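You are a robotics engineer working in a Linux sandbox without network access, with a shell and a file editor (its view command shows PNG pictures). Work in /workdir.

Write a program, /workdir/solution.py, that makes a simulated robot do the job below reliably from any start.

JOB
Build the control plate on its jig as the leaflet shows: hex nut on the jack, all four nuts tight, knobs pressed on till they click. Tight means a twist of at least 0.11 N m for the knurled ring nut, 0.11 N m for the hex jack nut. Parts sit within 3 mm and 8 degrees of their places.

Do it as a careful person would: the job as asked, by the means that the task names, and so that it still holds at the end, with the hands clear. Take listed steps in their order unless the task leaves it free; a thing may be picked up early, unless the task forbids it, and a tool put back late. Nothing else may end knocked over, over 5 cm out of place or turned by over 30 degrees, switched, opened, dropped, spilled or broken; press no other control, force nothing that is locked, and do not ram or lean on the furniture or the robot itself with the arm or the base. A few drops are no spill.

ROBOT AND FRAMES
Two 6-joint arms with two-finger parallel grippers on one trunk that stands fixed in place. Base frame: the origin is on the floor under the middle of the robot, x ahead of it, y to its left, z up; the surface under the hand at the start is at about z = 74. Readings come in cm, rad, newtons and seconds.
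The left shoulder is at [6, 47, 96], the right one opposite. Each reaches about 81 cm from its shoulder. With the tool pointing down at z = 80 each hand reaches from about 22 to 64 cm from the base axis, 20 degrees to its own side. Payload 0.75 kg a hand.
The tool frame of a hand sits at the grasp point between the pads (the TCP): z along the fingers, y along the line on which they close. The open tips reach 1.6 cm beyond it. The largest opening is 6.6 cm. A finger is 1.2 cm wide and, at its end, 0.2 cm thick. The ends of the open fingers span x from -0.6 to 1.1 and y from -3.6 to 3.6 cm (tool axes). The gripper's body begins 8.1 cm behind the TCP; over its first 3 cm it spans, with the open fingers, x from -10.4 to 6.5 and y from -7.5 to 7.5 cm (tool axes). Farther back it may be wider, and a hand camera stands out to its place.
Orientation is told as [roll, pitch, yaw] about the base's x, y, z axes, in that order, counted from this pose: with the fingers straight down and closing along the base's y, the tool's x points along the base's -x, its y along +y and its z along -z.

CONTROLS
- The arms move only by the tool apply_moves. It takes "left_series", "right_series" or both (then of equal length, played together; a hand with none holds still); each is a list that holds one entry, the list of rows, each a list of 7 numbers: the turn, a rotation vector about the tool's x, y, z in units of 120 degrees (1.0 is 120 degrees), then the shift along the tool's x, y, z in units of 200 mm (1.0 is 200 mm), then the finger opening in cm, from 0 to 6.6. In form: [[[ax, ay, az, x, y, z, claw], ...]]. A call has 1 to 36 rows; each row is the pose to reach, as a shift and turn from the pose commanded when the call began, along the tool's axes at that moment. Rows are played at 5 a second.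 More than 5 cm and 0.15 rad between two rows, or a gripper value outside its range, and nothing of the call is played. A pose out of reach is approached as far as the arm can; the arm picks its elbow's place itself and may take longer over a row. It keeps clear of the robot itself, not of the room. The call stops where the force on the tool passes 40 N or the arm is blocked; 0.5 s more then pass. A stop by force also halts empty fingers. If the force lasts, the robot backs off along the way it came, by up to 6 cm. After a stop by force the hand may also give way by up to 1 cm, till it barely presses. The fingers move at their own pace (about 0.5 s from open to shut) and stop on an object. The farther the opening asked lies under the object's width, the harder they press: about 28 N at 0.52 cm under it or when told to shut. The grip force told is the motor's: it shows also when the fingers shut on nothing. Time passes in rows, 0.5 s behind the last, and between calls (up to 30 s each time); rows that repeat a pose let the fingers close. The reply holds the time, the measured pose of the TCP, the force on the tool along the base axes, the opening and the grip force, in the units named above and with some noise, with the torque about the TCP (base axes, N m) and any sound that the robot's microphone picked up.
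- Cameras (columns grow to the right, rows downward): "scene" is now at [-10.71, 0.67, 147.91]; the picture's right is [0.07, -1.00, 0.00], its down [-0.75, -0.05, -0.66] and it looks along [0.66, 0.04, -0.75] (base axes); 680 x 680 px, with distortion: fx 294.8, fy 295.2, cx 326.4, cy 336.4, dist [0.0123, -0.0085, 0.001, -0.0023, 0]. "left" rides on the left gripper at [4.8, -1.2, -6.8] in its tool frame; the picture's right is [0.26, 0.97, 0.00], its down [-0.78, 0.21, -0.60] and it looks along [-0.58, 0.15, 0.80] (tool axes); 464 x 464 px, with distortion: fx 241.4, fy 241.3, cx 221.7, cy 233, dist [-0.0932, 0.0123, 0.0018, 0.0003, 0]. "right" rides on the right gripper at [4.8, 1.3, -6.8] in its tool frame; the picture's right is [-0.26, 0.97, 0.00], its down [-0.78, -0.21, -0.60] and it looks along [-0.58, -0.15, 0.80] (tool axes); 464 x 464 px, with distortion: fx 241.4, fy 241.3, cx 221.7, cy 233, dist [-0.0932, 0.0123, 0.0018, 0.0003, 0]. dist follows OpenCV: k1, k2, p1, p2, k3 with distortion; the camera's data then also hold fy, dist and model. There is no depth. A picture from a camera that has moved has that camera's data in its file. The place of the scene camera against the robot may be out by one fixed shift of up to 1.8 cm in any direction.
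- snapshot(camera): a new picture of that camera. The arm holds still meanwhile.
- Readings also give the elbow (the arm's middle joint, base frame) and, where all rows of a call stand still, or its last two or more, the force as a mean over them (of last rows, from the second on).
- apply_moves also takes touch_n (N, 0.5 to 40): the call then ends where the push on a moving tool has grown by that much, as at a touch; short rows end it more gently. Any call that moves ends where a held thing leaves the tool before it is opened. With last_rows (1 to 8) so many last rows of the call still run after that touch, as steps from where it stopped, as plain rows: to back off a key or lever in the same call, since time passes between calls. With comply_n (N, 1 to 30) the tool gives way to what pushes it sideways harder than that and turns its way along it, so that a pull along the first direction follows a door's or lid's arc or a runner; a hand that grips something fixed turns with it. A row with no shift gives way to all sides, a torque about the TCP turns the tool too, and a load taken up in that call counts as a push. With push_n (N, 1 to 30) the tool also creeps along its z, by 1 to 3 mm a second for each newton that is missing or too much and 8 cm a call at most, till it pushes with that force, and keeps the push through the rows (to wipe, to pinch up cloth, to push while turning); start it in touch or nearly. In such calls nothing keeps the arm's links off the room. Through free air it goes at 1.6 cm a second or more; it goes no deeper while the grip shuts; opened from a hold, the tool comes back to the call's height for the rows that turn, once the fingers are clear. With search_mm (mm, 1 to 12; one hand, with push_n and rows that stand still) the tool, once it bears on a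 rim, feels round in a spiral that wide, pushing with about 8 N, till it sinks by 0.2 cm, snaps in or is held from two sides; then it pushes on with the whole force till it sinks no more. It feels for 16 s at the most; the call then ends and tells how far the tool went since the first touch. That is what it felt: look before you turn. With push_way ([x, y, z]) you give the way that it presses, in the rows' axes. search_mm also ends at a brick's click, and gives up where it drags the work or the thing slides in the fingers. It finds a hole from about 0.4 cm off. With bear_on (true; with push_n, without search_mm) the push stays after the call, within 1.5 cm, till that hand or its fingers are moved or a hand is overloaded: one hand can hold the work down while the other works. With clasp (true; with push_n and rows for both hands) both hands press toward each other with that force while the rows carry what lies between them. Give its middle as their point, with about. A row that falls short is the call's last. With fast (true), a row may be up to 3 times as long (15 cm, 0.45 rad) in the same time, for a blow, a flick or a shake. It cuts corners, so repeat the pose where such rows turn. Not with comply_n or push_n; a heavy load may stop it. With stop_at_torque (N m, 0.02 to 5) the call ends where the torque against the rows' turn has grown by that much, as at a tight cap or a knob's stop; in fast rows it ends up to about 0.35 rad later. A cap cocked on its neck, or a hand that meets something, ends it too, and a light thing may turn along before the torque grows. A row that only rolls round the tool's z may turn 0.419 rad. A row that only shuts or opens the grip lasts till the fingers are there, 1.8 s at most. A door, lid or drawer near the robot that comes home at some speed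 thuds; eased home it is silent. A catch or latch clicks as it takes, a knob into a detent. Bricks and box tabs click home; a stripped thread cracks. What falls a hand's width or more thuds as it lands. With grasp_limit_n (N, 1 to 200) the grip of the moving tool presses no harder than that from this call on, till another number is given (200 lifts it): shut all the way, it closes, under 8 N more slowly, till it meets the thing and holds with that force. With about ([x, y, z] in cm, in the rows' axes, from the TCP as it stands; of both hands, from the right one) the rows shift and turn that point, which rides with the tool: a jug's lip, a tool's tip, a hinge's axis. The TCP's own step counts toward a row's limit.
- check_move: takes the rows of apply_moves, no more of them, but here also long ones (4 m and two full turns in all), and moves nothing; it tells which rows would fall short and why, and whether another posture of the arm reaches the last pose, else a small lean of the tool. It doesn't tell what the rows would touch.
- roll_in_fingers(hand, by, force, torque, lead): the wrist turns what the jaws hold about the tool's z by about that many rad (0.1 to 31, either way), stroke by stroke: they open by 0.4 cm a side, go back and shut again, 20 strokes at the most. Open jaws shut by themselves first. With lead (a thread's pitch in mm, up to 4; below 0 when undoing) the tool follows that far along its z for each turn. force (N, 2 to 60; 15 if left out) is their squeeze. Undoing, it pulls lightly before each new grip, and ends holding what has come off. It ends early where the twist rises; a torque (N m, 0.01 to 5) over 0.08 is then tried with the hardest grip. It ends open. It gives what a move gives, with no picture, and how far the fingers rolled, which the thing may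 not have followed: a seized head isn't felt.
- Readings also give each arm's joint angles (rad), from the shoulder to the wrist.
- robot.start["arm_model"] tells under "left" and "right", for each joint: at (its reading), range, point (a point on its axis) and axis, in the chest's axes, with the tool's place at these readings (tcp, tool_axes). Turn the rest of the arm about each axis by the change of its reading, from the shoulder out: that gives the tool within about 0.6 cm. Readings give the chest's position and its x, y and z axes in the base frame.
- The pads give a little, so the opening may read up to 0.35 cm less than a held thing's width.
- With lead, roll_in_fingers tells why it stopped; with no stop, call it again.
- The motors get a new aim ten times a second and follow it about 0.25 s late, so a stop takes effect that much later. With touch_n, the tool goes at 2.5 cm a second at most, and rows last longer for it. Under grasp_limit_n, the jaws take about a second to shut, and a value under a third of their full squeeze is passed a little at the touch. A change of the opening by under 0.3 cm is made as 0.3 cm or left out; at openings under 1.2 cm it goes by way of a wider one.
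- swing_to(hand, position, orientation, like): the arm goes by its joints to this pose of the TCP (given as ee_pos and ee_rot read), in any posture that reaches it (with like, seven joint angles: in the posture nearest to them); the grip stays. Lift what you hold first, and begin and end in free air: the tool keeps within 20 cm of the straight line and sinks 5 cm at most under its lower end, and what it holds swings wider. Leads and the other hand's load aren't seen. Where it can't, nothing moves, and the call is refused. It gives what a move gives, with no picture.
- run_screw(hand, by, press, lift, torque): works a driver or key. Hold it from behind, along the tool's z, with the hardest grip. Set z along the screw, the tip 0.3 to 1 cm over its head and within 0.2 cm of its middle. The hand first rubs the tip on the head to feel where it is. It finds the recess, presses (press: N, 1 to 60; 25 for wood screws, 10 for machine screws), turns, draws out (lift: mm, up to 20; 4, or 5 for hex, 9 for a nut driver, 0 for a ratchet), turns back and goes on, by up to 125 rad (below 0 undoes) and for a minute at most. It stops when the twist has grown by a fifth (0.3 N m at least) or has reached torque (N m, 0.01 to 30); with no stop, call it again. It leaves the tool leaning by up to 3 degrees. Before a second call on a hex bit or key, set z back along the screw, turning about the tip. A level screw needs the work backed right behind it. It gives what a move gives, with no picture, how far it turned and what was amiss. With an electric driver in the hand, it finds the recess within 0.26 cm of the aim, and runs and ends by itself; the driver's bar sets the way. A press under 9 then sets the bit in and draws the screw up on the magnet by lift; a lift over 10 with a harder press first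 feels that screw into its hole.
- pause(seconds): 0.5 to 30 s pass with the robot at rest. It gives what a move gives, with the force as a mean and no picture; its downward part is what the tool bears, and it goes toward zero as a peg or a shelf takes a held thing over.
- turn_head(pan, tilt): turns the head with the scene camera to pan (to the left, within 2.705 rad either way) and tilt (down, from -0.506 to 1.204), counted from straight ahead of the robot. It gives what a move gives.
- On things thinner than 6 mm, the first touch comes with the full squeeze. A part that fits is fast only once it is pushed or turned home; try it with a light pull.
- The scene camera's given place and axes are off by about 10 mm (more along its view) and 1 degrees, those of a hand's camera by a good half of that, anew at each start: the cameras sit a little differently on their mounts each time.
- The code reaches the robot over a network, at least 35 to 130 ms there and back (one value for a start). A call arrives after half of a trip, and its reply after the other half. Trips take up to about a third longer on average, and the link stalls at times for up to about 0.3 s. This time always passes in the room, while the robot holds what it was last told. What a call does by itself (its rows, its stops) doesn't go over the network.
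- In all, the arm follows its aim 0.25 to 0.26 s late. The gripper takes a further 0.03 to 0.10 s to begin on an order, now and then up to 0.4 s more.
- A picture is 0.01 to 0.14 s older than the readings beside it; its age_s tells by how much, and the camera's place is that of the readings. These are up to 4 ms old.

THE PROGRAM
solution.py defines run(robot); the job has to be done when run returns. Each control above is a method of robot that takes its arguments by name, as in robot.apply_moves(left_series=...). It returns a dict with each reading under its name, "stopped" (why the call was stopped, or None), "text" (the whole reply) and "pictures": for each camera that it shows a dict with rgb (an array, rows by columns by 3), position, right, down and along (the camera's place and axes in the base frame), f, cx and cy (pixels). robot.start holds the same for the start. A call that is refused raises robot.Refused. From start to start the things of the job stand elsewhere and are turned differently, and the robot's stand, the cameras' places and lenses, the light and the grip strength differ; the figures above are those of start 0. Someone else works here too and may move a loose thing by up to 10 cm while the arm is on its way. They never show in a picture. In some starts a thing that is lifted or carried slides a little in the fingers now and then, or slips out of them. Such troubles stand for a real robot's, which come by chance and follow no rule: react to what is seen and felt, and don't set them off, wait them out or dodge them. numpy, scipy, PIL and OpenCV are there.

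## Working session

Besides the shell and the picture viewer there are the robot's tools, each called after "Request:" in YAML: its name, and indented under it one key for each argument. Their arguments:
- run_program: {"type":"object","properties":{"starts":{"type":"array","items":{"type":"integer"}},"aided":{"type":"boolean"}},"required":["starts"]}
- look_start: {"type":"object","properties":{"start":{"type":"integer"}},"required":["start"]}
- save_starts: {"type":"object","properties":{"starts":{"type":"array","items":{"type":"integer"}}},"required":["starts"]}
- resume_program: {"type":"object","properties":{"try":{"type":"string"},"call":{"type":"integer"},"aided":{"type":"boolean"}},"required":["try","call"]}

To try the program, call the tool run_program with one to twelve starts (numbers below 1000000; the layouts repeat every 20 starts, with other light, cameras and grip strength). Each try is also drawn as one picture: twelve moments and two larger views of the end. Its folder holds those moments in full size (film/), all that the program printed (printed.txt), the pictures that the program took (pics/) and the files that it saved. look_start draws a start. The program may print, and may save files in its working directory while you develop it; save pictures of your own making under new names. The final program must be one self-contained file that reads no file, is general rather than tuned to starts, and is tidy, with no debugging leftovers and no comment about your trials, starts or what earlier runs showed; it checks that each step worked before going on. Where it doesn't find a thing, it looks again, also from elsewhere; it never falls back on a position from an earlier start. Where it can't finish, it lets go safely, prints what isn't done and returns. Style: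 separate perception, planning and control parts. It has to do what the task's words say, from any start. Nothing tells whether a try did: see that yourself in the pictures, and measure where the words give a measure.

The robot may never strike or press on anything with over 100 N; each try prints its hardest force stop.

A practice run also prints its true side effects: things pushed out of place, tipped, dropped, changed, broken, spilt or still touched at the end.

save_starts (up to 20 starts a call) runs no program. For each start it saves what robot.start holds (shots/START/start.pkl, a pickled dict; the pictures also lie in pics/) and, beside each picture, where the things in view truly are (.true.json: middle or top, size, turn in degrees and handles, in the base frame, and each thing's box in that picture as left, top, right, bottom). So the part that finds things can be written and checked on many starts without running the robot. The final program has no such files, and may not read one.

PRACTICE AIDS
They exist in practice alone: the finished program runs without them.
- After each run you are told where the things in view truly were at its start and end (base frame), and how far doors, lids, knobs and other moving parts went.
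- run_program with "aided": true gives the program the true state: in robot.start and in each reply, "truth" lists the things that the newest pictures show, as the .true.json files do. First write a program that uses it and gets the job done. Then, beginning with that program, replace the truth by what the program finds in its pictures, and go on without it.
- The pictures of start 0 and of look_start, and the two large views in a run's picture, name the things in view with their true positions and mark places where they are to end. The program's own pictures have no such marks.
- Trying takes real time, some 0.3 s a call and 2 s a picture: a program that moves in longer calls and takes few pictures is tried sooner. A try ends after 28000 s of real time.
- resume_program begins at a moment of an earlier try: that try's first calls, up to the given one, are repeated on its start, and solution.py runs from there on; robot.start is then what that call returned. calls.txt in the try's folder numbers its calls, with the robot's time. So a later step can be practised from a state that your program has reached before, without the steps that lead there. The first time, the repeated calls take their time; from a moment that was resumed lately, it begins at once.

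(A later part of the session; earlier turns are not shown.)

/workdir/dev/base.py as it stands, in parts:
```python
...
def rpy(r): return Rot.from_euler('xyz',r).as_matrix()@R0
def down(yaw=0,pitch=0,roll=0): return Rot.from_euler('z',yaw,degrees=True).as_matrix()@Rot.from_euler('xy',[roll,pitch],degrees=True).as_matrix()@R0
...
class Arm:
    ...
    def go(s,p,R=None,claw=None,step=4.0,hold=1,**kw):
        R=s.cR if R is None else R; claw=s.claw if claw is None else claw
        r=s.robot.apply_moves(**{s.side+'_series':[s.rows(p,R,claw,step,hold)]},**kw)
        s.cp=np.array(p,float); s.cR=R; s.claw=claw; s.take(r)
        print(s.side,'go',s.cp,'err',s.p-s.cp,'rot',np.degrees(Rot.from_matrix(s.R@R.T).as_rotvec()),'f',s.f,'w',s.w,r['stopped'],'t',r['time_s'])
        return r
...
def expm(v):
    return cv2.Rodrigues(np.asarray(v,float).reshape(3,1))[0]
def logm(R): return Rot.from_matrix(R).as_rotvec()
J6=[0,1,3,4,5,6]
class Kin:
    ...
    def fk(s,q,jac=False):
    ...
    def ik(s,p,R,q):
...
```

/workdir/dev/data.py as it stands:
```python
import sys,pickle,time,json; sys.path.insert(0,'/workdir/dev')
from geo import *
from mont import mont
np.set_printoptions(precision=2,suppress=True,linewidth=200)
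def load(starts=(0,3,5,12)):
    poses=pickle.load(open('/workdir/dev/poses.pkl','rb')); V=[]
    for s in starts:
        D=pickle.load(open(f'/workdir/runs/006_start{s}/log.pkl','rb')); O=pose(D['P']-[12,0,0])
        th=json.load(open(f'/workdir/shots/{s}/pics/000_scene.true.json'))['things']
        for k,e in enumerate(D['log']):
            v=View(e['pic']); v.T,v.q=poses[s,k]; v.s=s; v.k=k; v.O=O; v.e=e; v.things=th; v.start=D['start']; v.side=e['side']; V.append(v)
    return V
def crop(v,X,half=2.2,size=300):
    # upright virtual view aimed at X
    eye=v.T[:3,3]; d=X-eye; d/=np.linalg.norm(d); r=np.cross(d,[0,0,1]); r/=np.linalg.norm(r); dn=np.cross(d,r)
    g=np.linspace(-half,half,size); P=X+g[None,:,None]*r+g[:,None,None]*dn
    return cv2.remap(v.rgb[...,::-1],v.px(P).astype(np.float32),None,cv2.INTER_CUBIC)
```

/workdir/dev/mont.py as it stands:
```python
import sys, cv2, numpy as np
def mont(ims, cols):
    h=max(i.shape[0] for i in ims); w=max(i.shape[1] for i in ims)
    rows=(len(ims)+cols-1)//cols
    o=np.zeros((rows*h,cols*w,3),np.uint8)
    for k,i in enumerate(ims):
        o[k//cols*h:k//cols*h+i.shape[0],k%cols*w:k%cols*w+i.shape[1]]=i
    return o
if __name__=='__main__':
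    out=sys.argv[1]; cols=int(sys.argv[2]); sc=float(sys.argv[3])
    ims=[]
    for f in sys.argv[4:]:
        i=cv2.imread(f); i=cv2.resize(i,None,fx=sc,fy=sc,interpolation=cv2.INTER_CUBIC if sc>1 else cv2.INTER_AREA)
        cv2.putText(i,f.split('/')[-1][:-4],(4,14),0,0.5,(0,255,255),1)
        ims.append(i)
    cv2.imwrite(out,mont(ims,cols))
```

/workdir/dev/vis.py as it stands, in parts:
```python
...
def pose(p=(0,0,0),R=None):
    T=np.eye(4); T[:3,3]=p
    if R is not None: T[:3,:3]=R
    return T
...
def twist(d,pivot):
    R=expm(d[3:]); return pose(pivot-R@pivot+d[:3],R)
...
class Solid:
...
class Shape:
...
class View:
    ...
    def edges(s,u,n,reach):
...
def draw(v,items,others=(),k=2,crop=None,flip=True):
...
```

```bash
cd /workdir; cat > dev/e4.py <<'E'
import sys; sys.path.insert(0,'/workdir/dev')
from base import *
import base
def run(robot):
    base.print=lambda *a:None
    arms={s:Arm(robot,s) for s in ('left','right')}
    park={'left':[28,32,102],'right':[28,-32,102]}
    for s in arms: arms[s].go(park[s],down())
    log=[]
    for s,A in arms.items():
        A.go([34,4 if s=='left' else -4,84],down(0,25))
        for w in (6.6,5,3.5,2.2,1.2,0):
            A.go(A.cp,claw=w,hold=4); r=robot.snapshot(camera=s); log.append(dict(side=s,pic=r['pictures'][s],r=A.r,kind='own'))
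        A.go(park[s],down(),claw=6.6)
    L,A=arms['left'],arms['right']
    if robot.start['left_ee_pos'][1]>14:
        A.go([33,-12,88],down(90,-45))
        for yaw in (-90,-45,0,45,90):
            L.go([33,3,86],Rot.from_euler('x',-25,degrees=True).as_matrix()@down(yaw),claw=2.2,hold=3)
            r=robot.snapshot(camera='right'); log.append(dict(side='right',pic=r['pictures']['right'],r=L.r,kind='other'))
    pickle.dump(dict(log=log,start=robot.start),open('log.pkl','wb'))
E
cp dev/e4.py solution.py
```

```text
(no output)
```

Request:
run_program:
  starts: [0,3,5,12]

```text
start 0: the program ran to its end; ended at 53 s after 41 calls; force stops 0; side effects: none; picture: runs/007_start0/film.png
truly, at the start (base frame, cm): control pot middle [29.2, 15.0, 75.6], turned -15.0 degrees; control pot middle [29.8, -6.3, 75.6], turned 106.0 degrees; control pot middle [49.1, 36.2, 75.6], turned 136.0 degrees; jack socket middle [51.9, 22.1, 75.5], turned 4.0 degrees; bare control plate middle [52.0, 10.0, 75.8], turned -90.0 degrees; brass washer middle [37.3, -6.0, 75.7], turned 95.0 degrees; brass washer middle [41.8, -5.9, 75.7], turned 90.0 degrees; brass washer middle [47.1, -7.5, 74.6], turned 99.0 degrees; brass washer middle [50.6, -5.9, 75.7], turned 90.0 degrees; knurled ring nut middle [37.4, -11.5, 75.8], turned 90.0 degrees; knurled ring nut middle [41.8, -11.5, 75.8], turned 90.0 degrees; knurled ring nut middle [46.2, -11.5, 75.8], turned 90.0 degrees; hex jack nut middle [50.6, -11.5, 75.8], turned 90.0 degrees; cream dome knob middle [27.9, 20.5, 74.9], turned 30.0 degrees; cream dome knob middle [34.7, 24.0, 74.9], turned 161.0 degrees; cream dome knob middle [30.3, 5.9, 74.9], turned 87.0 degrees
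truly, at the end (base frame, cm): control pot middle [29.2, 15.0, 75.6], turned -15.0 degrees; control pot middle [29.8, -6.3, 75.6], turned 106.0 degrees; control pot middle [49.1, 36.2, 75.6], turned 136.0 degrees; jack socket middle [51.9, 22.1, 75.5], turned 4.0 degrees; bare control plate middle [52.0, 10.0, 75.8], turned -90.0 degrees; brass washer middle [37.3, -6.0, 75.7], turned 95.0 degrees; brass washer middle [41.8, -5.9, 75.7], turned 90.0 degrees; brass washer middle [47.1, -7.5, 74.6], turned 99.0 degrees; brass washer middle [50.6, -5.9, 75.7], turned 90.0 degrees; knurled ring nut middle [37.4, -11.5, 75.8], turned 90.0 degrees; knurled ring nut middle [41.8, -11.5, 75.8], turned 90.0 degrees; knurled ring nut middle [46.2, -11.5, 75.8], turned 90.0 degrees; cream dome knob middle [27.9, 20.5, 74.9], turned 30.0 degrees; cream dome knob middle [34.7, 24.0, 74.9], turned 161.0 degrees; cream dome knob middle [30.3, 5.9, 74.9], turned 87.0 degrees; yellow lead middle [33.5, -27.5, 74.2]

start 3: the program ran to its end; ended at 37 s after 30 calls; force stops 0; side effects: none; picture: runs/007_start3/film.png
truly, at the start (base frame, cm): control pot middle [58.0, 23.3, 75.6], turned 89.0 degrees; control pot middle [56.3, 12.9, 75.6], turned -98.0 degrees; control pot middle [45.8, 26.8, 75.6], turned 8.0 degrees; jack socket middle [52.1, -7.0, 75.5], turned 33.0 degrees; bare control plate middle [57.0, 0.0, 75.8], turned -90.0 degrees; brass washer middle [42.4, -15.9, 75.7], turned 90.0 degrees; brass washer middle [47.0, -17.8, 74.6], turned 93.0 degrees; brass washer middle [51.5, -18.1, 74.6], turned 96.0 degrees; brass washer middle [55.6, -15.9, 75.7], turned 90.0 degrees; knurled ring nut middle [42.4, -21.5, 75.8], turned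 90.0 degrees; knurled ring nut middle [46.8, -21.5, 75.8], turned 90.0 degrees; knurled ring nut middle [51.2, -21.5, 75.8], turned 90.0 degrees; hex jack nut middle [55.6, -21.5, 75.8], turned 90.0 degrees; cream dome knob middle [59.6, 31.2, 74.9], turned -120.0 degrees; cream dome knob middle [37.0, 13.0, 74.9], turned -109.0 degrees; cream dome knob middle [51.8, 1.5, 74.9], turned -2.0 degrees
truly, at the end (base frame, cm): control pot middle [58.0, 23.3, 75.6], turned 89.0 degrees; control pot middle [56.3, 12.9, 75.6], turned -98.0 degrees; control pot middle [45.8, 26.8, 75.6], turned 8.0 degrees; jack socket middle [52.1, -7.0, 75.5], turned 33.0 degrees; bare control plate middle [57.0, 0.0, 75.8], turned -90.0 degrees; brass washer middle [42.4, -15.9, 75.7], turned 90.0 degrees; brass washer middle [55.6, -15.9, 75.7], turned 90.0 degrees; knurled ring nut middle [46.8, -21.5, 75.8], turned 90.0 degrees; knurled ring nut middle [51.2, -21.5, 75.8], turned 90.0 degrees; hex jack nut middle [55.6, -21.5, 75.8], turned 90.0 degrees; cream dome knob middle [59.6, 31.2, 74.9], turned -120.0 degrees; cream dome knob middle [37.0, 13.0, 74.9], turned -109.0 degrees; cream dome knob middle [51.8, 1.5, 74.9], turned -2.0 degrees; red pickup middle [33.5, 37.5, 75.0], turned -87.0 degrees; yellow lead middle [38.5, -37.5, 74.2]; blue pickup middle [41.5, 37.5, 75.0], turned -94.0 degrees
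truly, parts that move: white box left front ear turns from 90 (shut) to 0 (open) degrees: -0 at the start, -0 to -0 on the way, -0 at the end; white box inner wall turns from 90 (shut) to 0 (open) degrees: 0 at the start, 0 to 0 on the way, 0 at the end

start 5: the program ran to its end; ended at 36 s after 30 calls; force stops 0; side effects: none; picture: runs/007_start5/film.png
truly, at the start (base frame, cm): control pot middle [43.0, 10.6, 75.6], turned -76.0 degrees; control pot middle [45.6, -11.7, 75.6], turned 96.0 degrees; control pot middle [48.0, 3.9, 75.6], turned -167.0 degrees; jack socket middle [46.8, -16.7, 75.5], turned 35.0 degrees; bare control plate middle [52.0, -10.0, 75.8], turned -90.0 degrees; brass washer middle [37.4, -25.9, 75.7], turned 90.0 degrees; brass washer middle [41.8, -25.9, 75.7], turned 90.0 degrees; brass washer middle [46.2, -25.9, 75.7], turned 90.0 degrees; brass washer middle [50.6, -25.9, 75.7], turned 90.0 degrees; knurled ring nut middle [37.4, -31.5, 75.8], turned 90.0 degrees; knurled ring nut middle [41.8, -31.5, 75.8], turned 90.0 degrees; knurled ring nut middle [46.2, -31.5, 75.8], turned 90.0 degrees; hex jack nut middle [50.6, -31.5, 75.8], turned 90.0 degrees; cream dome knob middle [44.4, 18.9, 74.9], turned 32.0 degrees; cream dome knob middle [32.0, -7.0, 74.9], turned 24.0 degrees; cream dome knob middle [47.2, -5.8, 74.9], turned -28.0 degrees
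truly, at the end (base frame, cm): control pot middle [43.0, 10.6, 75.6], turned -76.0 degrees; control pot middle [45.6, -11.7, 75.6], turned 96.0 degrees; control pot middle [48.0, 3.9, 75.6], turned -167.0 degrees; jack socket middle [46.8, -16.7, 75.5], turned 35.0 degrees; bare control plate middle [52.0, -10.0, 75.8], turned -90.0 degrees; brass washer middle [37.4, -25.9, 75.7], turned 90.0 degrees; brass washer middle [41.8, -25.9, 75.7], turned 90.0 degrees; brass washer middle [46.2, -25.9, 75.7], turned 90.0 degrees; brass washer middle [50.6, -25.9, 75.7], turned 90.0 degrees; knurled ring nut middle [37.4, -31.5, 75.8], turned 90.0 degrees; knurled ring nut middle [41.8, -31.5, 75.8], turned 90.0 degrees; knurled ring nut middle [46.2, -31.5, 75.8], turned 90.0 degrees; hex jack nut middle [50.6, -31.5, 75.8], turned 90.0 degrees; cream dome knob middle [44.4, 18.9, 74.9], turned 32.0 degrees; cream dome knob middle [32.0, -7.0, 74.9], turned 24.0 degrees; cream dome knob middle [47.2, -5.8, 74.9], turned -28.0 degrees
truly, parts that move: white box left front ear turns from 90 (shut) to 0 (open) degrees: -0 at the start, -0 to -0 on the way, -0 at the end; white box inner wall turns from 90 (shut) to 0 (open) degrees: 0 at the start, 0 to 0 on the way, 0 at the end; white box wall top turns from 90 (shut) to 0 (open) degrees: -0 at the start, -0 to -0 on the way, -0 at the end

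start 12: the program ran to its end; ended at 35 s after 30 calls; force stops 0; side effects: none; picture: runs/007_start12/film.png
truly, at the start (base frame, cm): control pot middle [30.5, -1.4, 75.6], turned 99.0 degrees; control pot middle [25.1, -7.3, 75.6], turned -85.0 degrees; control pot middle [51.4, 21.9, 75.6], turned -19.0 degrees; jack socket middle [40.4, 19.0, 75.5], turned -23.0 degrees; bare control plate middle [52.0, 0.0, 75.8], turned -90.0 degrees; brass washer middle [37.4, -15.9, 75.7], turned 90.0 degrees; brass washer middle [41.8, -15.9, 75.7], turned 90.0 degrees; brass washer middle [46.1, -17.6, 74.6], turned 91.0 degrees; brass washer middle [50.7, -18.2, 74.6], turned 89.0 degrees; knurled ring nut middle [37.4, -21.5, 75.8], turned 90.0 degrees; knurled ring nut middle [41.8, -21.5, 75.8], turned 90.0 degrees; knurled ring nut middle [46.2, -21.5, 75.8], turned 90.0 degrees; hex jack nut middle [50.6, -21.5, 75.8], turned 90.0 degrees; cream dome knob middle [30.8, 23.7, 74.9], turned -116.0 degrees; cream dome knob middle [44.6, 23.3, 74.9], turned -19.0 degrees; cream dome knob middle [29.2, 6.2, 74.9], turned 116.0 degrees
truly, at the end (base frame, cm): control pot middle [30.5, -1.4, 75.6], turned 99.0 degrees; control pot middle [25.1, -7.3, 75.6], turned -85.0 degrees; control pot middle [51.4, 21.9, 75.6], turned -19.0 degrees; jack socket middle [40.4, 19.0, 75.5], turned -23.0 degrees; bare control plate middle [52.0, 0.0, 75.8], turned -90.0 degrees; brass washer middle [37.4, -15.9, 75.7], turned 90.0 degrees; brass washer middle [41.8, -15.9, 75.7], turned 90.0 degrees; knurled ring nut middle [37.4, -21.5, 75.8], turned 90.0 degrees; knurled ring nut middle [41.8, -21.5, 75.8], turned 90.0 degrees; knurled ring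 nut middle [46.2, -21.5, 75.8], turned 90.0 degrees; hex jack nut middle [50.6, -21.5, 75.8], turned 90.0 degrees; cream dome knob middle [30.8, 23.7, 74.9], turned -116.0 degrees; cream dome knob middle [44.6, 23.3, 74.9], turned -19.0 degrees; cream dome knob middle [29.2, 6.2, 74.9], turned 116.0 degrees; red pickup middle [28.5, 37.5, 75.0], turned -87.0 degrees; yellow lead middle [33.5, -37.5, 74.2]
```

```bash
cd /workdir; python3 - <<'E'
import sys; sys.path.insert(0,'dev')
from mont import mont
import cv2,pickle,numpy as np
L=pickle.load(open('runs/007_start0/log.pkl','rb'))['log']
g=lambda e:(255*(e['pic']['rgb'][::-1,::-1,::-1]/255.)**.6).astype(np.uint8)
print([e['r'][e['side']+'_width'] for e in L])
cv2.imwrite('v/m.png',mont([g(L[i]) for i in (1,3,4,9,12,13,14,15,16)],3))
E
```

```text
[6.59, 5.0, 3.49, 2.2, 1.19, 0.0, 6.59, 5.0, 3.49, 2.2, 1.19, 0.0, 6.59, 6.59, 6.59, 6.59, 6.59]
```

View /workdir/v/m.png

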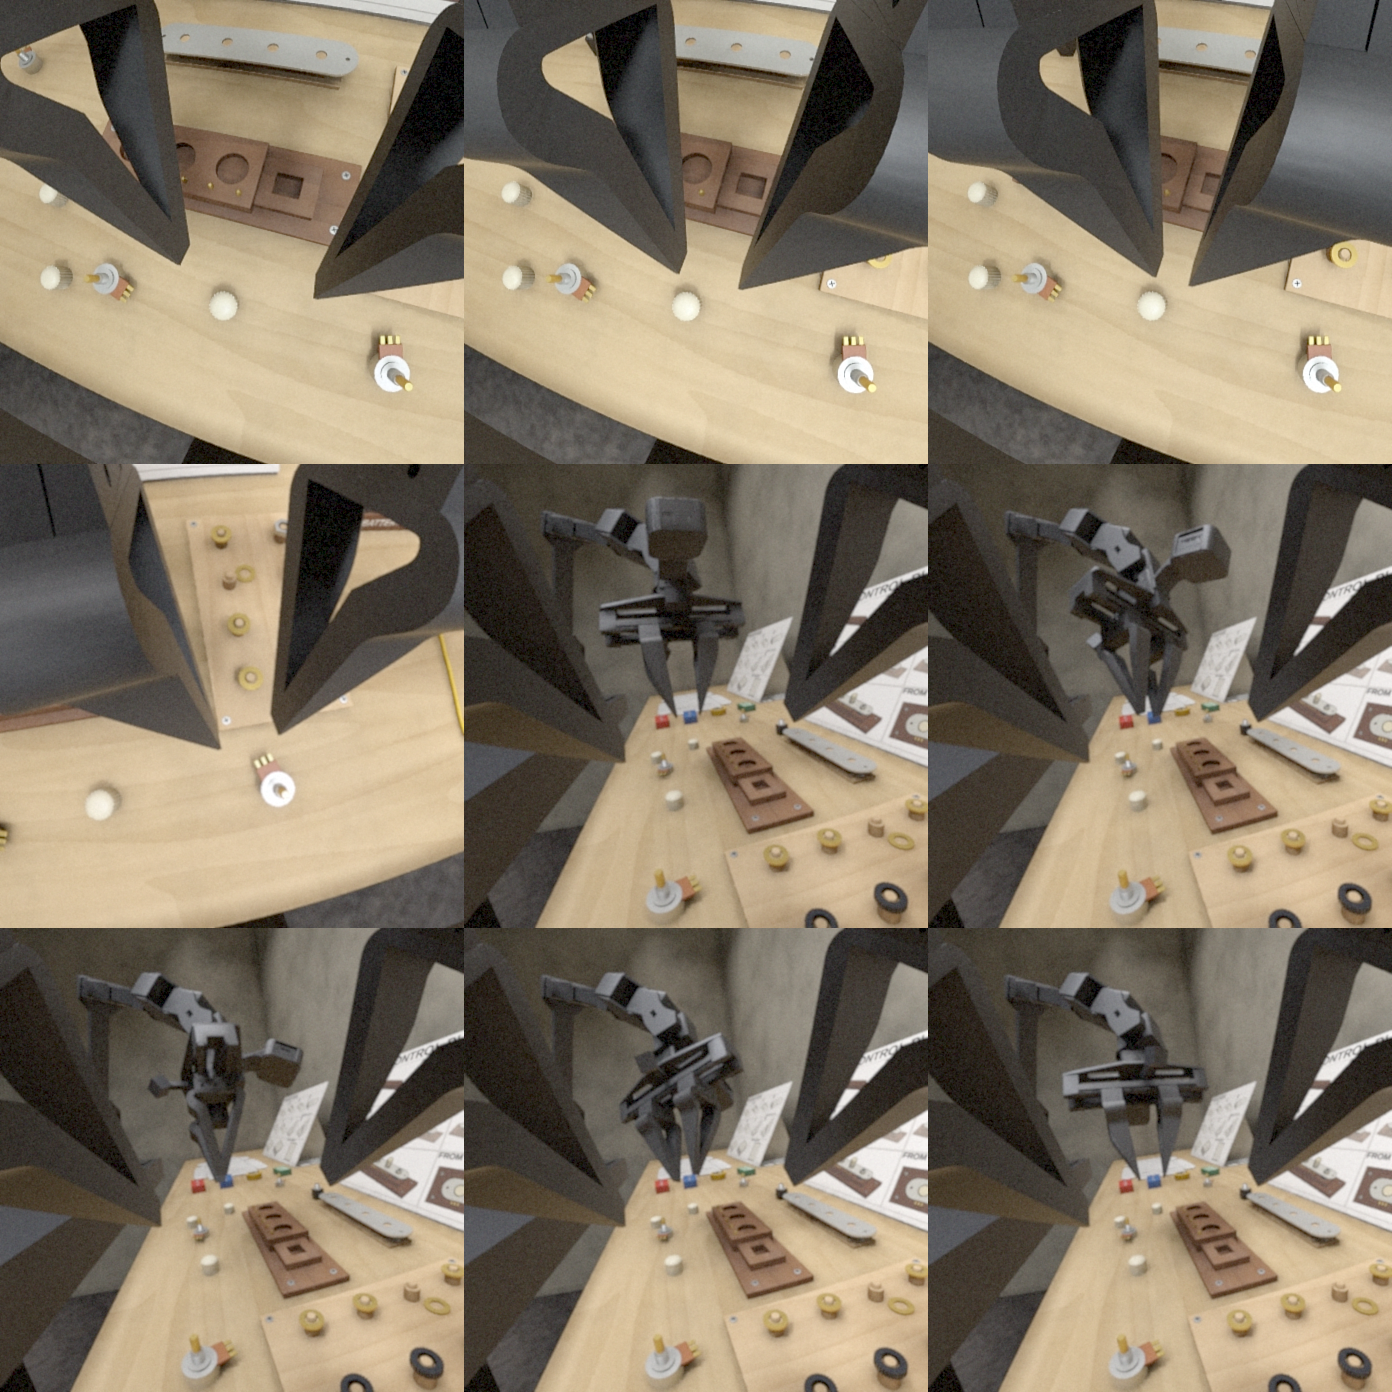

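```bash
cd /workdir; cat > dev/t5.py <<'E'
from data import *
from base import Kin,J6,rpy
from scipy.optimize import least_squares
V=[v for v in load() if v.q>0.55]; CAL={}
for s in (0,3,5,12):
  for side in('left','right'):
    W=[v for v in V if v.s==s and v.side==side]; st=W[0].start
    K=Kin(st['arm_model'][side]); p=st['pictures'][side]
    C0=inv(pose(st[side+'_ee_pos'],rpy(st[side+'_ee_rot'])))@View(p).read
    for v in W:
        r=v.e['r']; t=v.read@inv(C0); v.qq=K.ik(t[:3,3],t[:3,:3],np.array(r[side+'_joint angles'])[J6])
    def res(x):
        o=[]
        for v in W:
            T=twist(np.r_[x[12:17],0],K.P[0])@pose(*K.fk(v.qq+x[:6]))@C0@pose(x[6:9],expm(x[9:12]))
            mid=v.O[:3,3]+[0,0,2]
            D=T@inv(v.T); o+=[(app(D,mid)-mid)*40,np.degrees(logm(D[:3,:3]))*12]
        return np.r_[np.concatenate(o),x/np.r_[[.04]*6,.5,.5,.5,.008,.008,.008,.5,.5,.5,.005,.005]]
    r=least_squares(res,np.zeros(17),loss='cauchy',f_scale=2); x=r.x
    C=C0@pose(x[6:9],expm(x[9:12])); CAL[s,side]=(x,C)
    print(s,side[0],np.degrees(x[:6]),C[:3,3],np.degrees(x[9:12]),x[12:15],np.degrees(x[15:]),np.sqrt(np.diag(np.linalg.inv(r.jac.T@r.jac)))[6:9])
pickle.dump(CAL,open('dev/cal.pkl','wb'))
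F=dict(xa=.55,xb=-.1,zt=1.6,t=.08,y0=0,xh=2.2,xl=-.9,t2=1.2,xh2=2.2,t3=1.0,y1=0.)
def finger(F,w):
    g=type('G',(),F); P=np.array([(g.xa,g.y0,g.zt),(g.xb,g.y0,g.zt),(g.xa,g.y0+g.t,g.zt),(g.xb,g.y0+g.t,g.zt),(g.xh,g.y1,-2.5),(g.xl,g.y1,-2.5),(g.xh2,g.t2,-2.5),(g.xl,g.t3,-2.5)])+[0,w/2,0]
    return P,P*[1,-1,1]
pts={1:[(180,264),(189,245),(315,298),(317,275)],3:[(216,273),(222,254),(275,289),(278,266)]}
L=pickle.load(open('runs/007_start0/log.pkl','rb'))['log']
for j in range(4):
    A=[];b=[]
    for k in pts:
        v=View(L[k]['pic']); v.T=CAL[0,'left'][1]; d=v.ray(463-np.array(pts[k][j]))[0]; d/=np.linalg.norm(d); M=np.eye(3)-np.outer(d,d)
        A.append(M); b.append(M@(v.T[:3,3]-np.array([0,L[k]['r']['left_width']/2*(1 if j<2 else -1),0])))
    print(np.linalg.lstsq(np.vstack(A),np.concatenate(b))[0])
E
OMP_NUM_THREADS=1 python3 dev/t5.py
```

```text
0 l [-0.656 -0.063 -0.17   2.367  0.993  2.461] [ 4.463 -0.927 -6.477] [-0.304  0.244  0.053] [ 0.317  0.258 -0.04 ] [-0.19  0.15] [0.039 0.033 0.042]
0 r [-0.393  0.115  0.139  1.14   0.009 -3.486] [ 4.545  1.297 -6.688] [-0.183 -0.225 -0.318] [0.022 0.019 0.046] [ 0.064 -0.151] [0.045 0.033 0.045]
3 l [ 0.133 -0.185 -0.221 -0.321  0.804 -4.061] [ 5.327 -1.225 -6.618] [-0.036  0.034  0.128] [ 0.191 -0.019 -0.138] [0.099 0.193] [0.046 0.031 0.04 ]
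3 r [ 0.769  0.376  0.039 -2.365 -0.765 -0.07 ] [ 5.105  1.234 -6.246] [-0.354  0.304  0.223] [-0.047  0.126 -0.012] [-0.113 -0.433] [0.048 0.03  0.041]
5 l [-0.678 -0.116  0.02   1.851 -1.697 -4.   ] [ 5.048 -1.3   -6.591] [ 0.296 -0.409 -0.147] [-0.782  0.129 -0.124] [-0.244  0.109] [0.049 0.043 0.054]
5 r [ 0.579 -0.203  0.66  -1.786 -2.691  0.102] [ 5.511  1.519 -6.971] [-0.412 -0.26  -0.198] [-0.58   0.171  0.166] [-0.142 -0.064] [0.05  0.029 0.036]
12 l [-0.668  0.143 -0.399  2.163 -1.16   2.59 ] [ 5.264 -1.059 -7.153] [ 0.302 -0.217 -0.309] [-0.492  0.224 -0.042] [-0.106  0.126] [0.05  0.028 0.037]
12 r [ 0.873 -0.182  0.011 -2.622 -0.915  0.974] [ 5.143  1.308 -6.768] [-0.284  0.244  0.225] [-0.282  0.23   0.046] [-0.198  0.168] [0.047 0.024 0.03 ]
[ 0.896 -0.119  1.321]
[-0.086 -0.024  1.569]
[ 0.896 -0.076  1.456]
[ 0.136 -0.013  1.183]
```

```bash
cd /workdir; cat > dev/t6.py <<'E'
from data import *
CAL=pickle.load(open('dev/cal.pkl','rb'))
F=dict(xa=.85,xb=0.,zt=1.4,t=.05,y0=-0.03,xh=2.5,xl=-.9,t2=.9,t3=.9,y1=0.,zb=0.)
def finger(F,w):
    g=type('G',(),F); P=np.array([(g.xa,g.y0,g.zt),(g.xb,g.y0,g.zt+g.zb),(g.xa,g.y0+g.t,g.zt),(g.xb,g.y0+g.t,g.zt+g.zb),(g.xh,g.y1,-2.5),(g.xl,g.y1,-2.5),(g.xh,g.t2,-2.5),(g.xl,g.t3,-2.5)])+[0,w/2,0]
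    return P,P*[1,-1,1]
def samples(F,w):
    X=[];T=[]
    for P in finger(F,w):
        for a,b,n in((2,6,24),(1,5,24),(0,1,8)):
            t=np.linspace(.03,.85,n)[:,None] if n>8 else np.linspace(.15,.85,n)[:,None]
            X.append(P[a]+t*(P[b]-P[a])); T.append(np.tile(P[b]-P[a],(n,1)))
    return np.vstack(X),np.vstack(T)
V=[]
for s in (0,3,5,12):
    for e in pickle.load(open(f'runs/007_start{s}/log.pkl','rb'))['log']:
        w=e['r'][e['side']+'_width']
        if e['kind']=='own' and w>1.5: v=View(e['pic']); v.key=(s,e['side']); v.w=w; V.append(v)
keys=list(CAL); d=np.zeros((8,6)); names=[n for n in F if n not in('t3','xh')]
for reach in (30,30,20,20,14,10,7,5,3,2,2,1,1,1,1):
    N=len(names)+48; H=np.zeros((N,N)); b=np.zeros(N); tot=0
    for v in V:
        k=keys.index(v.key); C=CAL[v.key][1]; v.T=twist(d[k],C[:3,3])@C
        X,T=samples(F,v.w); u=v.px(X); t=v.px(X+T*.01)-u; n=np.c_[-t[:,1],t[:,0]]/np.linalg.norm(t,axis=1)[:,None]
        off,st=v.edges(u,n,int(2*reach)); 
        dark=np.minimum(v.get(v.im[...,0],u[:,None]+(off[...,None]+3)*n[:,None]),v.get(v.im[...,0],u[:,None]+(off[...,None]-3)*n[:,None]))
        lite=np.maximum(v.get(v.im[...,0],u[:,None]+(off[...,None]+3)*n[:,None]),v.get(v.im[...,0],u[:,None]+(off[...,None]-3)*n[:,None]))
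        w=st*np.exp(-.5*(off/reach)**2)*(dark<45)*(lite>60); j=w.argmax(1); r=np.arange(len(u)); off=off[r,j]; w=w[r,j]*((u>3)&(u<460)).all(1)
        Jv=jac(v,X,n,v.T[:3,3]); Jg=np.stack([(Jv[:,:3]*(samples({**F,m:F[m]+1e-4},v.w)[0]-X)).sum(1)*1e4 for m in names],1)
        idx=np.r_[np.arange(len(names)),len(names)+6*k+np.arange(6)]; J=np.c_[Jg,-Jv]; W=w/(.3+reach/2)**2/10
        H[np.ix_(idx,idx)]+=J.T@(J*W[:,None]); b[idx]+=J.T@(W*off); tot=tot+np.array([w.sum(),(w*off**2).sum(),len(w)])
    P=np.r_[np.zeros(len(names)),np.tile(1/np.square([.05,.04,.05,.002,.002,.005]),8)]
    x=np.linalg.solve(H+np.diag(P+3),b-P*np.r_[np.zeros(len(names)),d.ravel()])
    for j,m in enumerate(names): F[m]+=x[j]
    d+=x[len(names):].reshape(8,6)
print(tot[0]/tot[2],np.sqrt(tot[1]/tot[0]),{k:round(float(a),3) for k,a in F.items()}); print(np.c_[d[:,:3],np.degrees(d[:,3:])])
ims=[]
for v in V[3::6][:6]:
    ims.append(draw(v,[(Shape([Solid(P) for P in finger(F,v.w)]),np.eye(4))],k=2.5,crop=(v.px(np.array([0,0,.2])),85)))
cv2.imwrite('v/m.png',mont(ims,3))
E
OMP_NUM_THREADS=1 python3 dev/t6.py
```

```text
0.35587326943673986 0.4004392197796602 {'xa': 0.597, 'xb': -0.075, 'zt': 1.583, 't': 0.824, 'y0': -0.001, 'xh': 2.5, 'xl': -1.574, 't2': 0.415, 't3': 0.9, 'y1': 0.405, 'zb': 0.007}
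[[ 0.07  0.01  0.02 -0.01  0.03 -0.12]
 [ 0.08  0.05  0.05 -0.04  0.05 -0.32]
 [ 0.02 -0.01 -0.    0.01  0.01  0.07]
 [-0.03 -0.03 -0.01  0.02 -0.03  0.2 ]
 [ 0.01 -0.01 -0.    0.01  0.    0.08]
 [ 0.03  0.04 -0.   -0.03  0.02 -0.2 ]
 [ 0.03 -0.    0.07  0.04  0.04 -0.15]
 [ 0.04  0.04 -0.01 -0.05 -0.   -0.09]]
```

View /workdir/v/m.png

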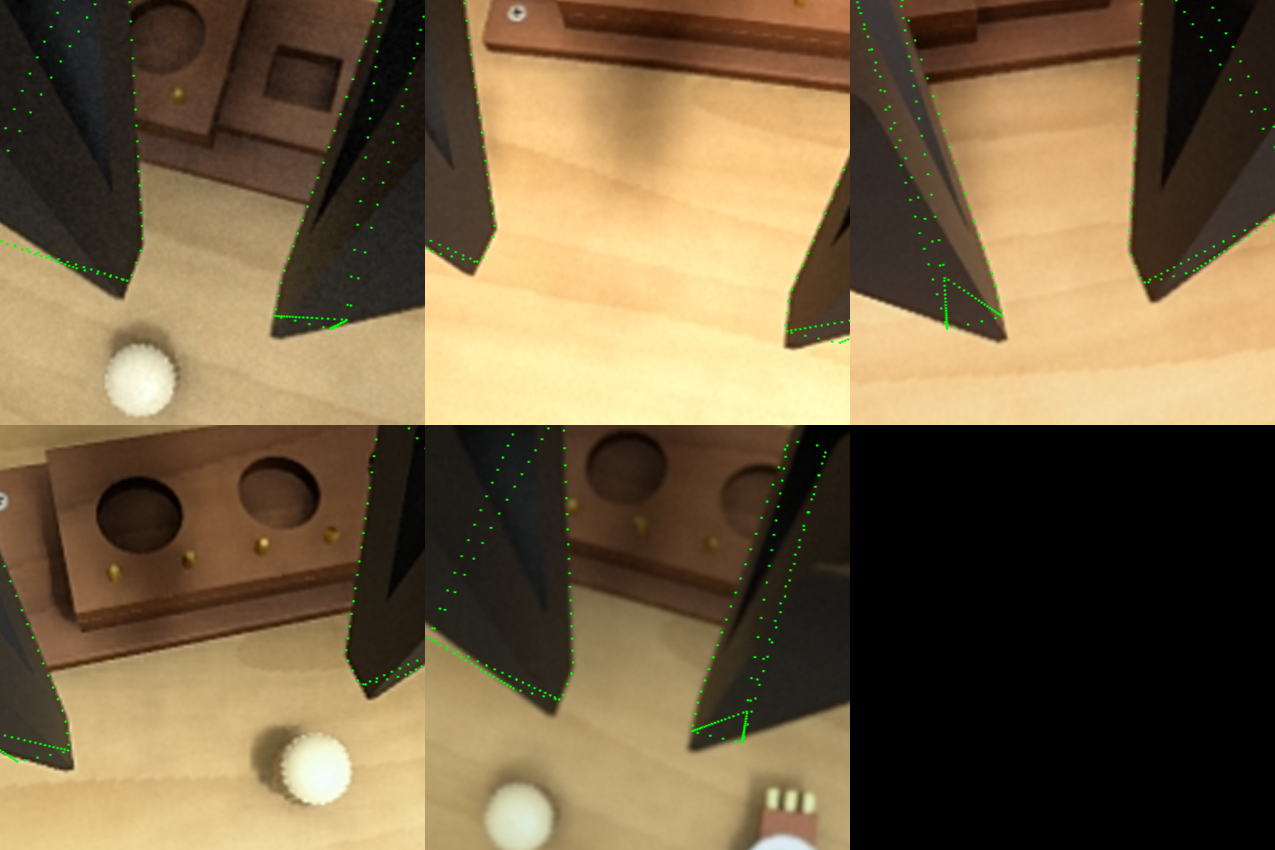

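```bash
cd /workdir; python3 - <<'E'
s=open('dev/t6.py').read()
s=s.replace("F=dict(xa=.85,xb=0.,zt=1.4,t=.05,y0=-0.03,xh=2.5,xl=-.9,t2=.9,t3=.9,y1=0.,zb=0.)","F=dict(xa=.9,xb=-.07,zt=1.58,t=.05,y0=0,xh=3.0,xl=-1.57,t2=1.6,t3=1.2,y1=0.4,zb=0.)")
s=s.replace("not in('t3','xh')","not in('t3',)").replace("(dark<45)*(lite>60)","(dark<.55*lite)*(lite>60)*(dark<75)")
s=s.replace("    for j,m in enumerate(names): F[m]+=x[j]","    for j,m in enumerate(names): F[m]+=x[j]*(reach<8 or m in('xh','t2'))")
s=s.replace("P=np.r_[np.zeros(len(names)),","P=np.r_[[0 if reach<8 or m in('xh','t2') else 1e6 for m in names],")
open('dev/t6.py','w').write(s)
E
OMP_NUM_THREADS=1 python3 dev/t6.py
```

```text
0.851230438031757 0.1956119525725571 {'xa': 0.867, 'xb': -0.1, 'zt': 1.542, 't': 0.214, 'y0': -0.009, 'xh': 1.677, 'xl': -1.56, 't2': 1.989, 't3': 1.2, 'y1': 0.393, 'zb': 0.008}
[[ 0.03  0.01  0.   -0.01  0.02 -0.19]
 [ 0.04  0.05  0.04 -0.05  0.04 -0.26]
 [ 0.02 -0.01  0.02 -0.02  0.02  0.09]
 [-0.11 -0.01 -0.05 -0.06 -0.07  0.6 ]
 [-0.   -0.02  0.    0.03  0.01 -0.03]
 [ 0.01  0.06 -0.03 -0.07 -0.   -0.08]
 [-0.   -0.01  0.06  0.06  0.02 -0.31]
 [ 0.    0.05 -0.04 -0.08 -0.01  0.1 ]]
```

View /workdir/v/m.png

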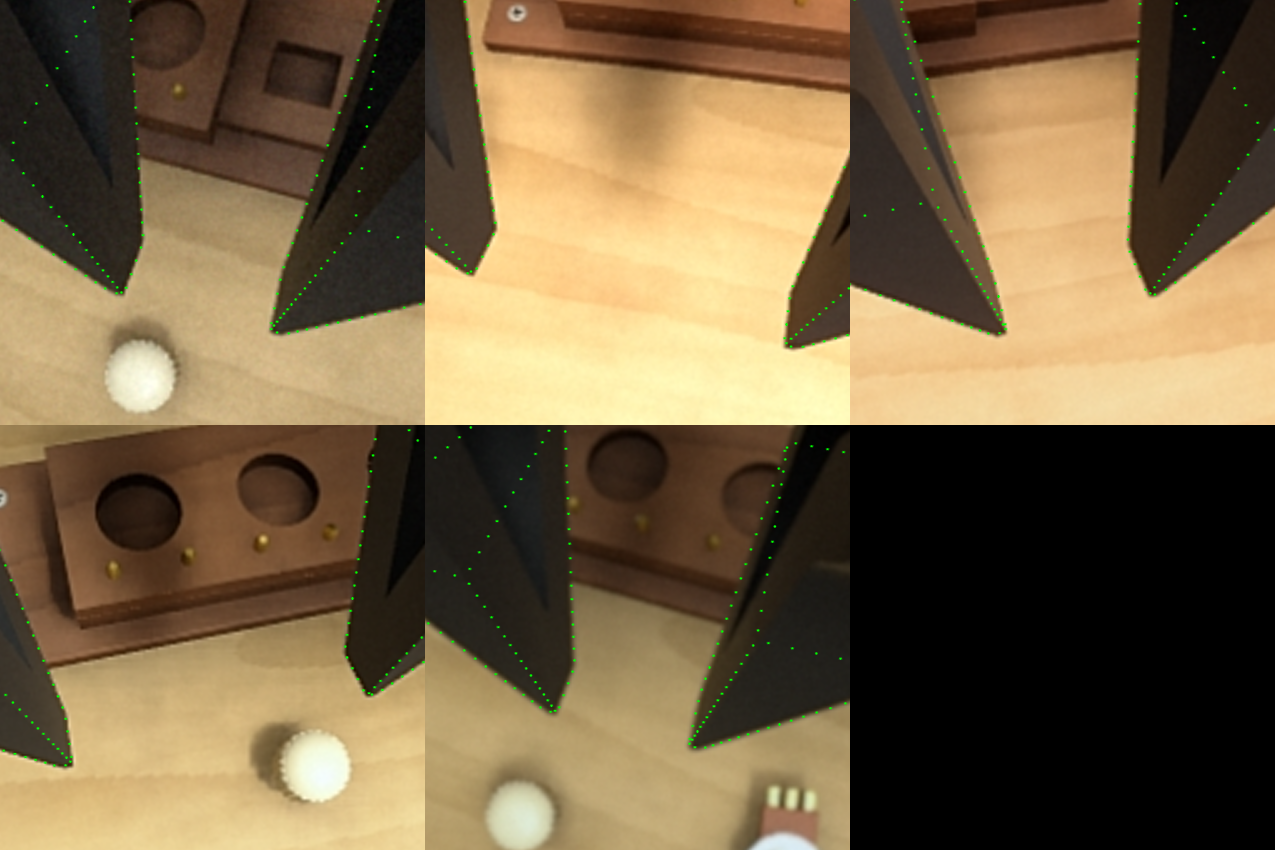

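```bash
cd /workdir; cat > dev/t7.py <<'E'
import sys; sys.path.insert(0,'dev')
from base import *
import matplotlib
E
cat > dev/t7.py <<'E'
import sys; sys.path.insert(0,'dev')
from base import *
for s in (0,3,5,12):
  D=pickle.load(open(f'runs/006_start{s}/log.pkl','rb'))
  for side in('left','right'):
    K=Kin(D['start']['arm_model'][side]); E=[];Tq=[];Q=[];G=[]
    for e in D['log']:
        if e['side']!=side: continue
        r=e['r']; q=K.ik(np.array(r[side+'_ee_pos']),rpy(r[side+'_ee_rot']),np.array(r[side+'_joint angles'])[J6]); qc=K.ik(e['cp'],e['cR'],q)
        if q is None or qc is None: continue
        pp,R,J,A,P=K.fk(q,True); J[:3]/=100
        E.append(q-qc); Tq.append(J.T@np.r_[r[side+'_force'],r[side+'_moment']]); Q.append(q); G.append(np.linalg.norm((pp-P[1])[:2]))
    E=np.array(E);Tq=np.array(Tq);Q=np.array(Q)
    fits=[np.polyfit(E[:,j],Tq[:,j],1) for j in range(6)]
    print(s,side,'kp',np.array([f[0] for f in fits]).round(1),'zero(mrad)',np.array([-f[1]/f[0]*1000 for f in fits]).round(1),'res',np.array([np.std(Tq[:,j]-np.polyval(fits[j],E[:,j])) for j in range(6)]).round(2))
    print('      lo',np.percentile(E*1000,8,axis=0).round(0),'hi',np.percentile(E*1000,92,axis=0).round(0))
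    if s==0 and side=='left':
        for k in np.argsort(G): print(round(G[k],1),Q[k].round(2),(E[k]*1000).round(0),Tq[k].round(2))
E
python3 dev/t7.py
```

```text
0 left kp [  20.2  -28.8  299.4   10.3 -145.     2.3] zero(mrad) [-0.2 36.4 -3.4 -1.   5.7  1.5] res [0.28 1.09 2.04 0.13 2.25 0.03]
      lo [ -5. -13. -12.  -3.  -6.  -8.] hi [ 4. 35. 14.  7. 10.  6.]
39.2 [ 1.02  0.15  1.78 -0.15  1.18  0.96] [ -5.  19.  -2.  -1. -11.  -2.] [-0.18 -0.3  -3.57 -0.3  -2.44  0.03]
40.2 [0.73 0.1  1.99 0.05 0.79 0.14] [ 4. 22. -8.  1.  3.  4.] [ 0.1  -0.2  -3.38 -0.01 -1.87 -0.07]
44.2 [0.83 0.36 1.68 0.07 1.04 0.52] [  3.  28. -10.  -2.   2.   3.] [ 0.08 -0.29 -3.58  0.06 -2.22 -0.04]
44.3 [0.9  0.32 1.34 0.   1.52 0.04] [-5. 26.  3.  3.  2.  2.] [-0.3   2.31  2.01 -0.07  0.22 -0.  ]
46.0 [ 0.72  0.57  1.57  0.01  1.02 -1.18] [  5.  35. -12.  10.   1.   4.] [-0.1  -0.18 -3.8   0.08 -2.48  0.04]
46.4 [ 0.91  0.48  1.64 -0.36  0.98  0.93] [ -2. -12.  -7.   4.   2.  -4.] [ 0.08 -1.58 -1.28 -0.16 -0.11 -0.  ]
46.5 [0.81 0.46 1.44 0.01 1.26 0.4 ] [ -5.  31. -10.   5.   8.   1.] [-0.15 -0.08 -3.43  0.06 -2.42  0.06]
47.4 [ 0.53  0.53  1.56  0.2   1.01 -1.15] [ 7. 25. -4.  4.  1.  2.] [ 0.28 -0.21 -3.7   0.29 -2.36 -0.05]
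47.4 [0.77 0.59 1.46 0.08 1.14 2.17] [  3.  35. -13.  -4.   5.  -2.] [-0.3  -0.38 -3.62 -0.06 -2.37 -0.05]
48.3 [ 0.96  0.37  1.44 -0.08  1.19  1.75] [ -7.  24.  16.   8.  -5. -13.] [-0.2   2.48  1.75  0.05  0.2  -0.03]
48.8 [0.84 0.47 1.22 0.   1.45 0.8 ] [-7. -7.  2.  3.  2. -3.] [0.06 1.24 3.99 0.08 2.57 0.01]
49.3 [0.79 0.57 1.24 0.08 1.38 0.57] [  1.  38. -17.   4.   7.  -7.] [ 0.08 -0.9  -4.07  0.09 -2.84 -0.07]
49.8 [0.82 0.55 1.27 0.01 1.32 1.09] [-4. -8.  9.  6. -2.  2.] [-0.23  1.18  2.72 -0.03  1.67  0.05]
50.8 [ 0.6   0.55  1.    0.01  1.59 -1.22] [  2. -10.  11.   9.  -4.   3.] [ 0.41  1.46  4.    0.23  2.83 -0.01]
51.1 [0.79 0.56 1.63 0.26 0.68 0.63] [  2.  30. -12.   3.  11.   2.] [-0.13  0.42 -3.02  0.09 -1.86 -0.05]
51.2 [0.64 0.56 1.28 0.24 1.26 1.85] [ -2. -11. -10.   4.   6.  -8.] [-0.19 -1.67 -1.61  0.03 -0.39 -0.04]
51.4 [0.8  0.66 1.36 0.18 1.07 2.71] [  1.  36. -17.   0.  13.  -8.] [-0.06 -0.56 -3.79  0.14 -2.54 -0.04]
51.5 [ 0.84  0.55  1.25 -0.08  1.27 -0.36] [ 4. -7. -2.  1. 11.  4.] [-0.16  1.6   4.16  0.19  2.83  0.06]
51.5 [ 0.78  0.66  1.25  0.21  1.24 -0.88] [ 3. 27. -5. -3.  2.  6.] [-0.43  1.01 -0.4  -0.21 -0.97  0.  ]
51.7 [0.78 0.85 0.82 0.17 1.71 0.64] [-2. -4.  0. -1.  1.  7.] [ 0.82  1.54  4.21 -0.09  3.42  0.02]
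52.7 [ 0.78  0.73  1.2   0.    1.21 -0.86] [ 4. -5. -1.  2.  1.  5.] [0.34 1.39 4.18 0.08 2.75 0.03]
53.1 [ 1.05  0.93  0.75 -0.19  1.7   1.56] [-1. -7.  1. -1.  3.  5.] [0.01 0.36 1.76 0.21 1.81 0.02]
53.2 [0.78 0.73 1.13 0.01 1.27 1.62] [-2. -6.  3.  5. -1.  5.] [-0.09  1.7   4.27  0.07  2.78  0.03]
53.6 [ 0.95  0.73  1.09 -0.    1.31  1.07] [ -2. -13.  12.  -5.  -5.   7.] [ 0.12  2.02  4.55  0.02  2.94 -0.01]
53.7 [ 0.86  0.73  1.05 -0.    1.36  1.11] [-4. -7.  0. -1.  9. -3.] [-0.16  2.39  4.89 -0.14  3.36 -0.04]
53.9 [1.   0.73 1.04 0.   1.37 1.53] [-3. -8.  5.  0. -0.  1.] [0.31 2.03 4.4  0.17 2.94 0.01]
54.8 [ 0.88  0.76  0.93 -0.    1.45  1.03] [  3. -15.  18.  -3.  -7.  -7.] [ 0.71  2.    4.57  0.2   3.28 -0.01]
55.0 [ 0.93  0.83  1.03 -0.    1.28  0.44] [ -2. -10.   8.  -2.  -2.  -2.] [-0.31  1.85  4.38 -0.09  2.99 -0.  ]
55.1 [0.99 0.79 0.95 0.   1.4  1.96] [ -3. -13.  14.   1.  -3.  -8.] [-0.25  2.15  4.55 -0.02  3.35  0.02]
56.5 [0.82 0.89 0.89 0.   1.35 0.73] [ -1. -12.  13.   4.  -7.  -4.] [-0.3   2.39  4.73 -0.09  3.38 -0.01]
0 right kp [ 22.3 -25.4 124.2  11.7 -53.9   2.8] zero(mrad) [-3.5 29.3 -6.6  1.2  8.6  1. ] res [0.29 0.68 2.58 0.12 2.43 0.02]
      lo [ -5. -13. -21.  -6.  -5.  -7.] hi [ 3. 36. 10.  3. 16.  7.]
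3 left kp [ 52.9 -50.8  33.3   5.2   0.6   3.3] zero(mrad) [    0.5    26.3   -35.      7.4 -1216.2    -0.6] res [0.37 1.17 3.45 0.13 2.81 0.03]
      lo [ -4. -10. -25.  -1.  -2.  -8.] hi [ 4. 35.  4.  7. 12.  5.]
3 right kp [31.6 -4.6 23.  17.6 13.4  1.7] zero(mrad) [-3.1 83.8 12.1 -0.3  2.3  3.6] res [0.41 1.3  2.99 0.16 2.22 0.03]
      lo [ -4. -17. -17.  -6. -42.  -6.] hi [ 5. 40. 31.  3. 13.  9.]
5 left kp [ 70.2 -21.1 -11.8   9.2  20.9   2.1] zero(mrad) [ -0.2  21.  -34.4  -0.8   6.5  -4.6] res [0.44 1.29 2.89 0.13 2.5  0.02]
      lo [ -4. -16. -34.  -4. -85.  -5.] hi [ 4. 36. 84.  4. 16.  6.]
5 right kp [ 45.1  -7.2 185.1  13.3 -59.3   4.3] zero(mrad) [ 0.3 55.3 -2.  -6.8  3.6  1.6] res [0.35 0.7  2.16 0.12 1.74 0.03]
      lo [ -4. -11. -12.  -8.  -5.  -6.] hi [ 3. 28.  9.  1. 11.  8.]
12 left kp [ 47.6 -42.3 238.4  18.1 -13.3   1.7] zero(mrad) [-0.1 30.6 -6.5  1.7 36.1 -1.3] res [0.34 1.24 2.91 0.14 2.9  0.03]
      lo [ -4. -11. -18.  -2.  -5.  -8.] hi [ 3. 36. 12.  9.  8.  5.]
12 right kp [ 10.5 -24.2  58.3   1.5  -1.5   2.1] zero(mrad) [  2.6  40.9 -14.2   3.3 364.6   1.1] res [0.41 0.66 2.98 0.11 2.3  0.03]
      lo [ -3. -13. -19. -11.  -5.  -8.] hi [ 5. 34. 11. -2. 12. 10.]
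```

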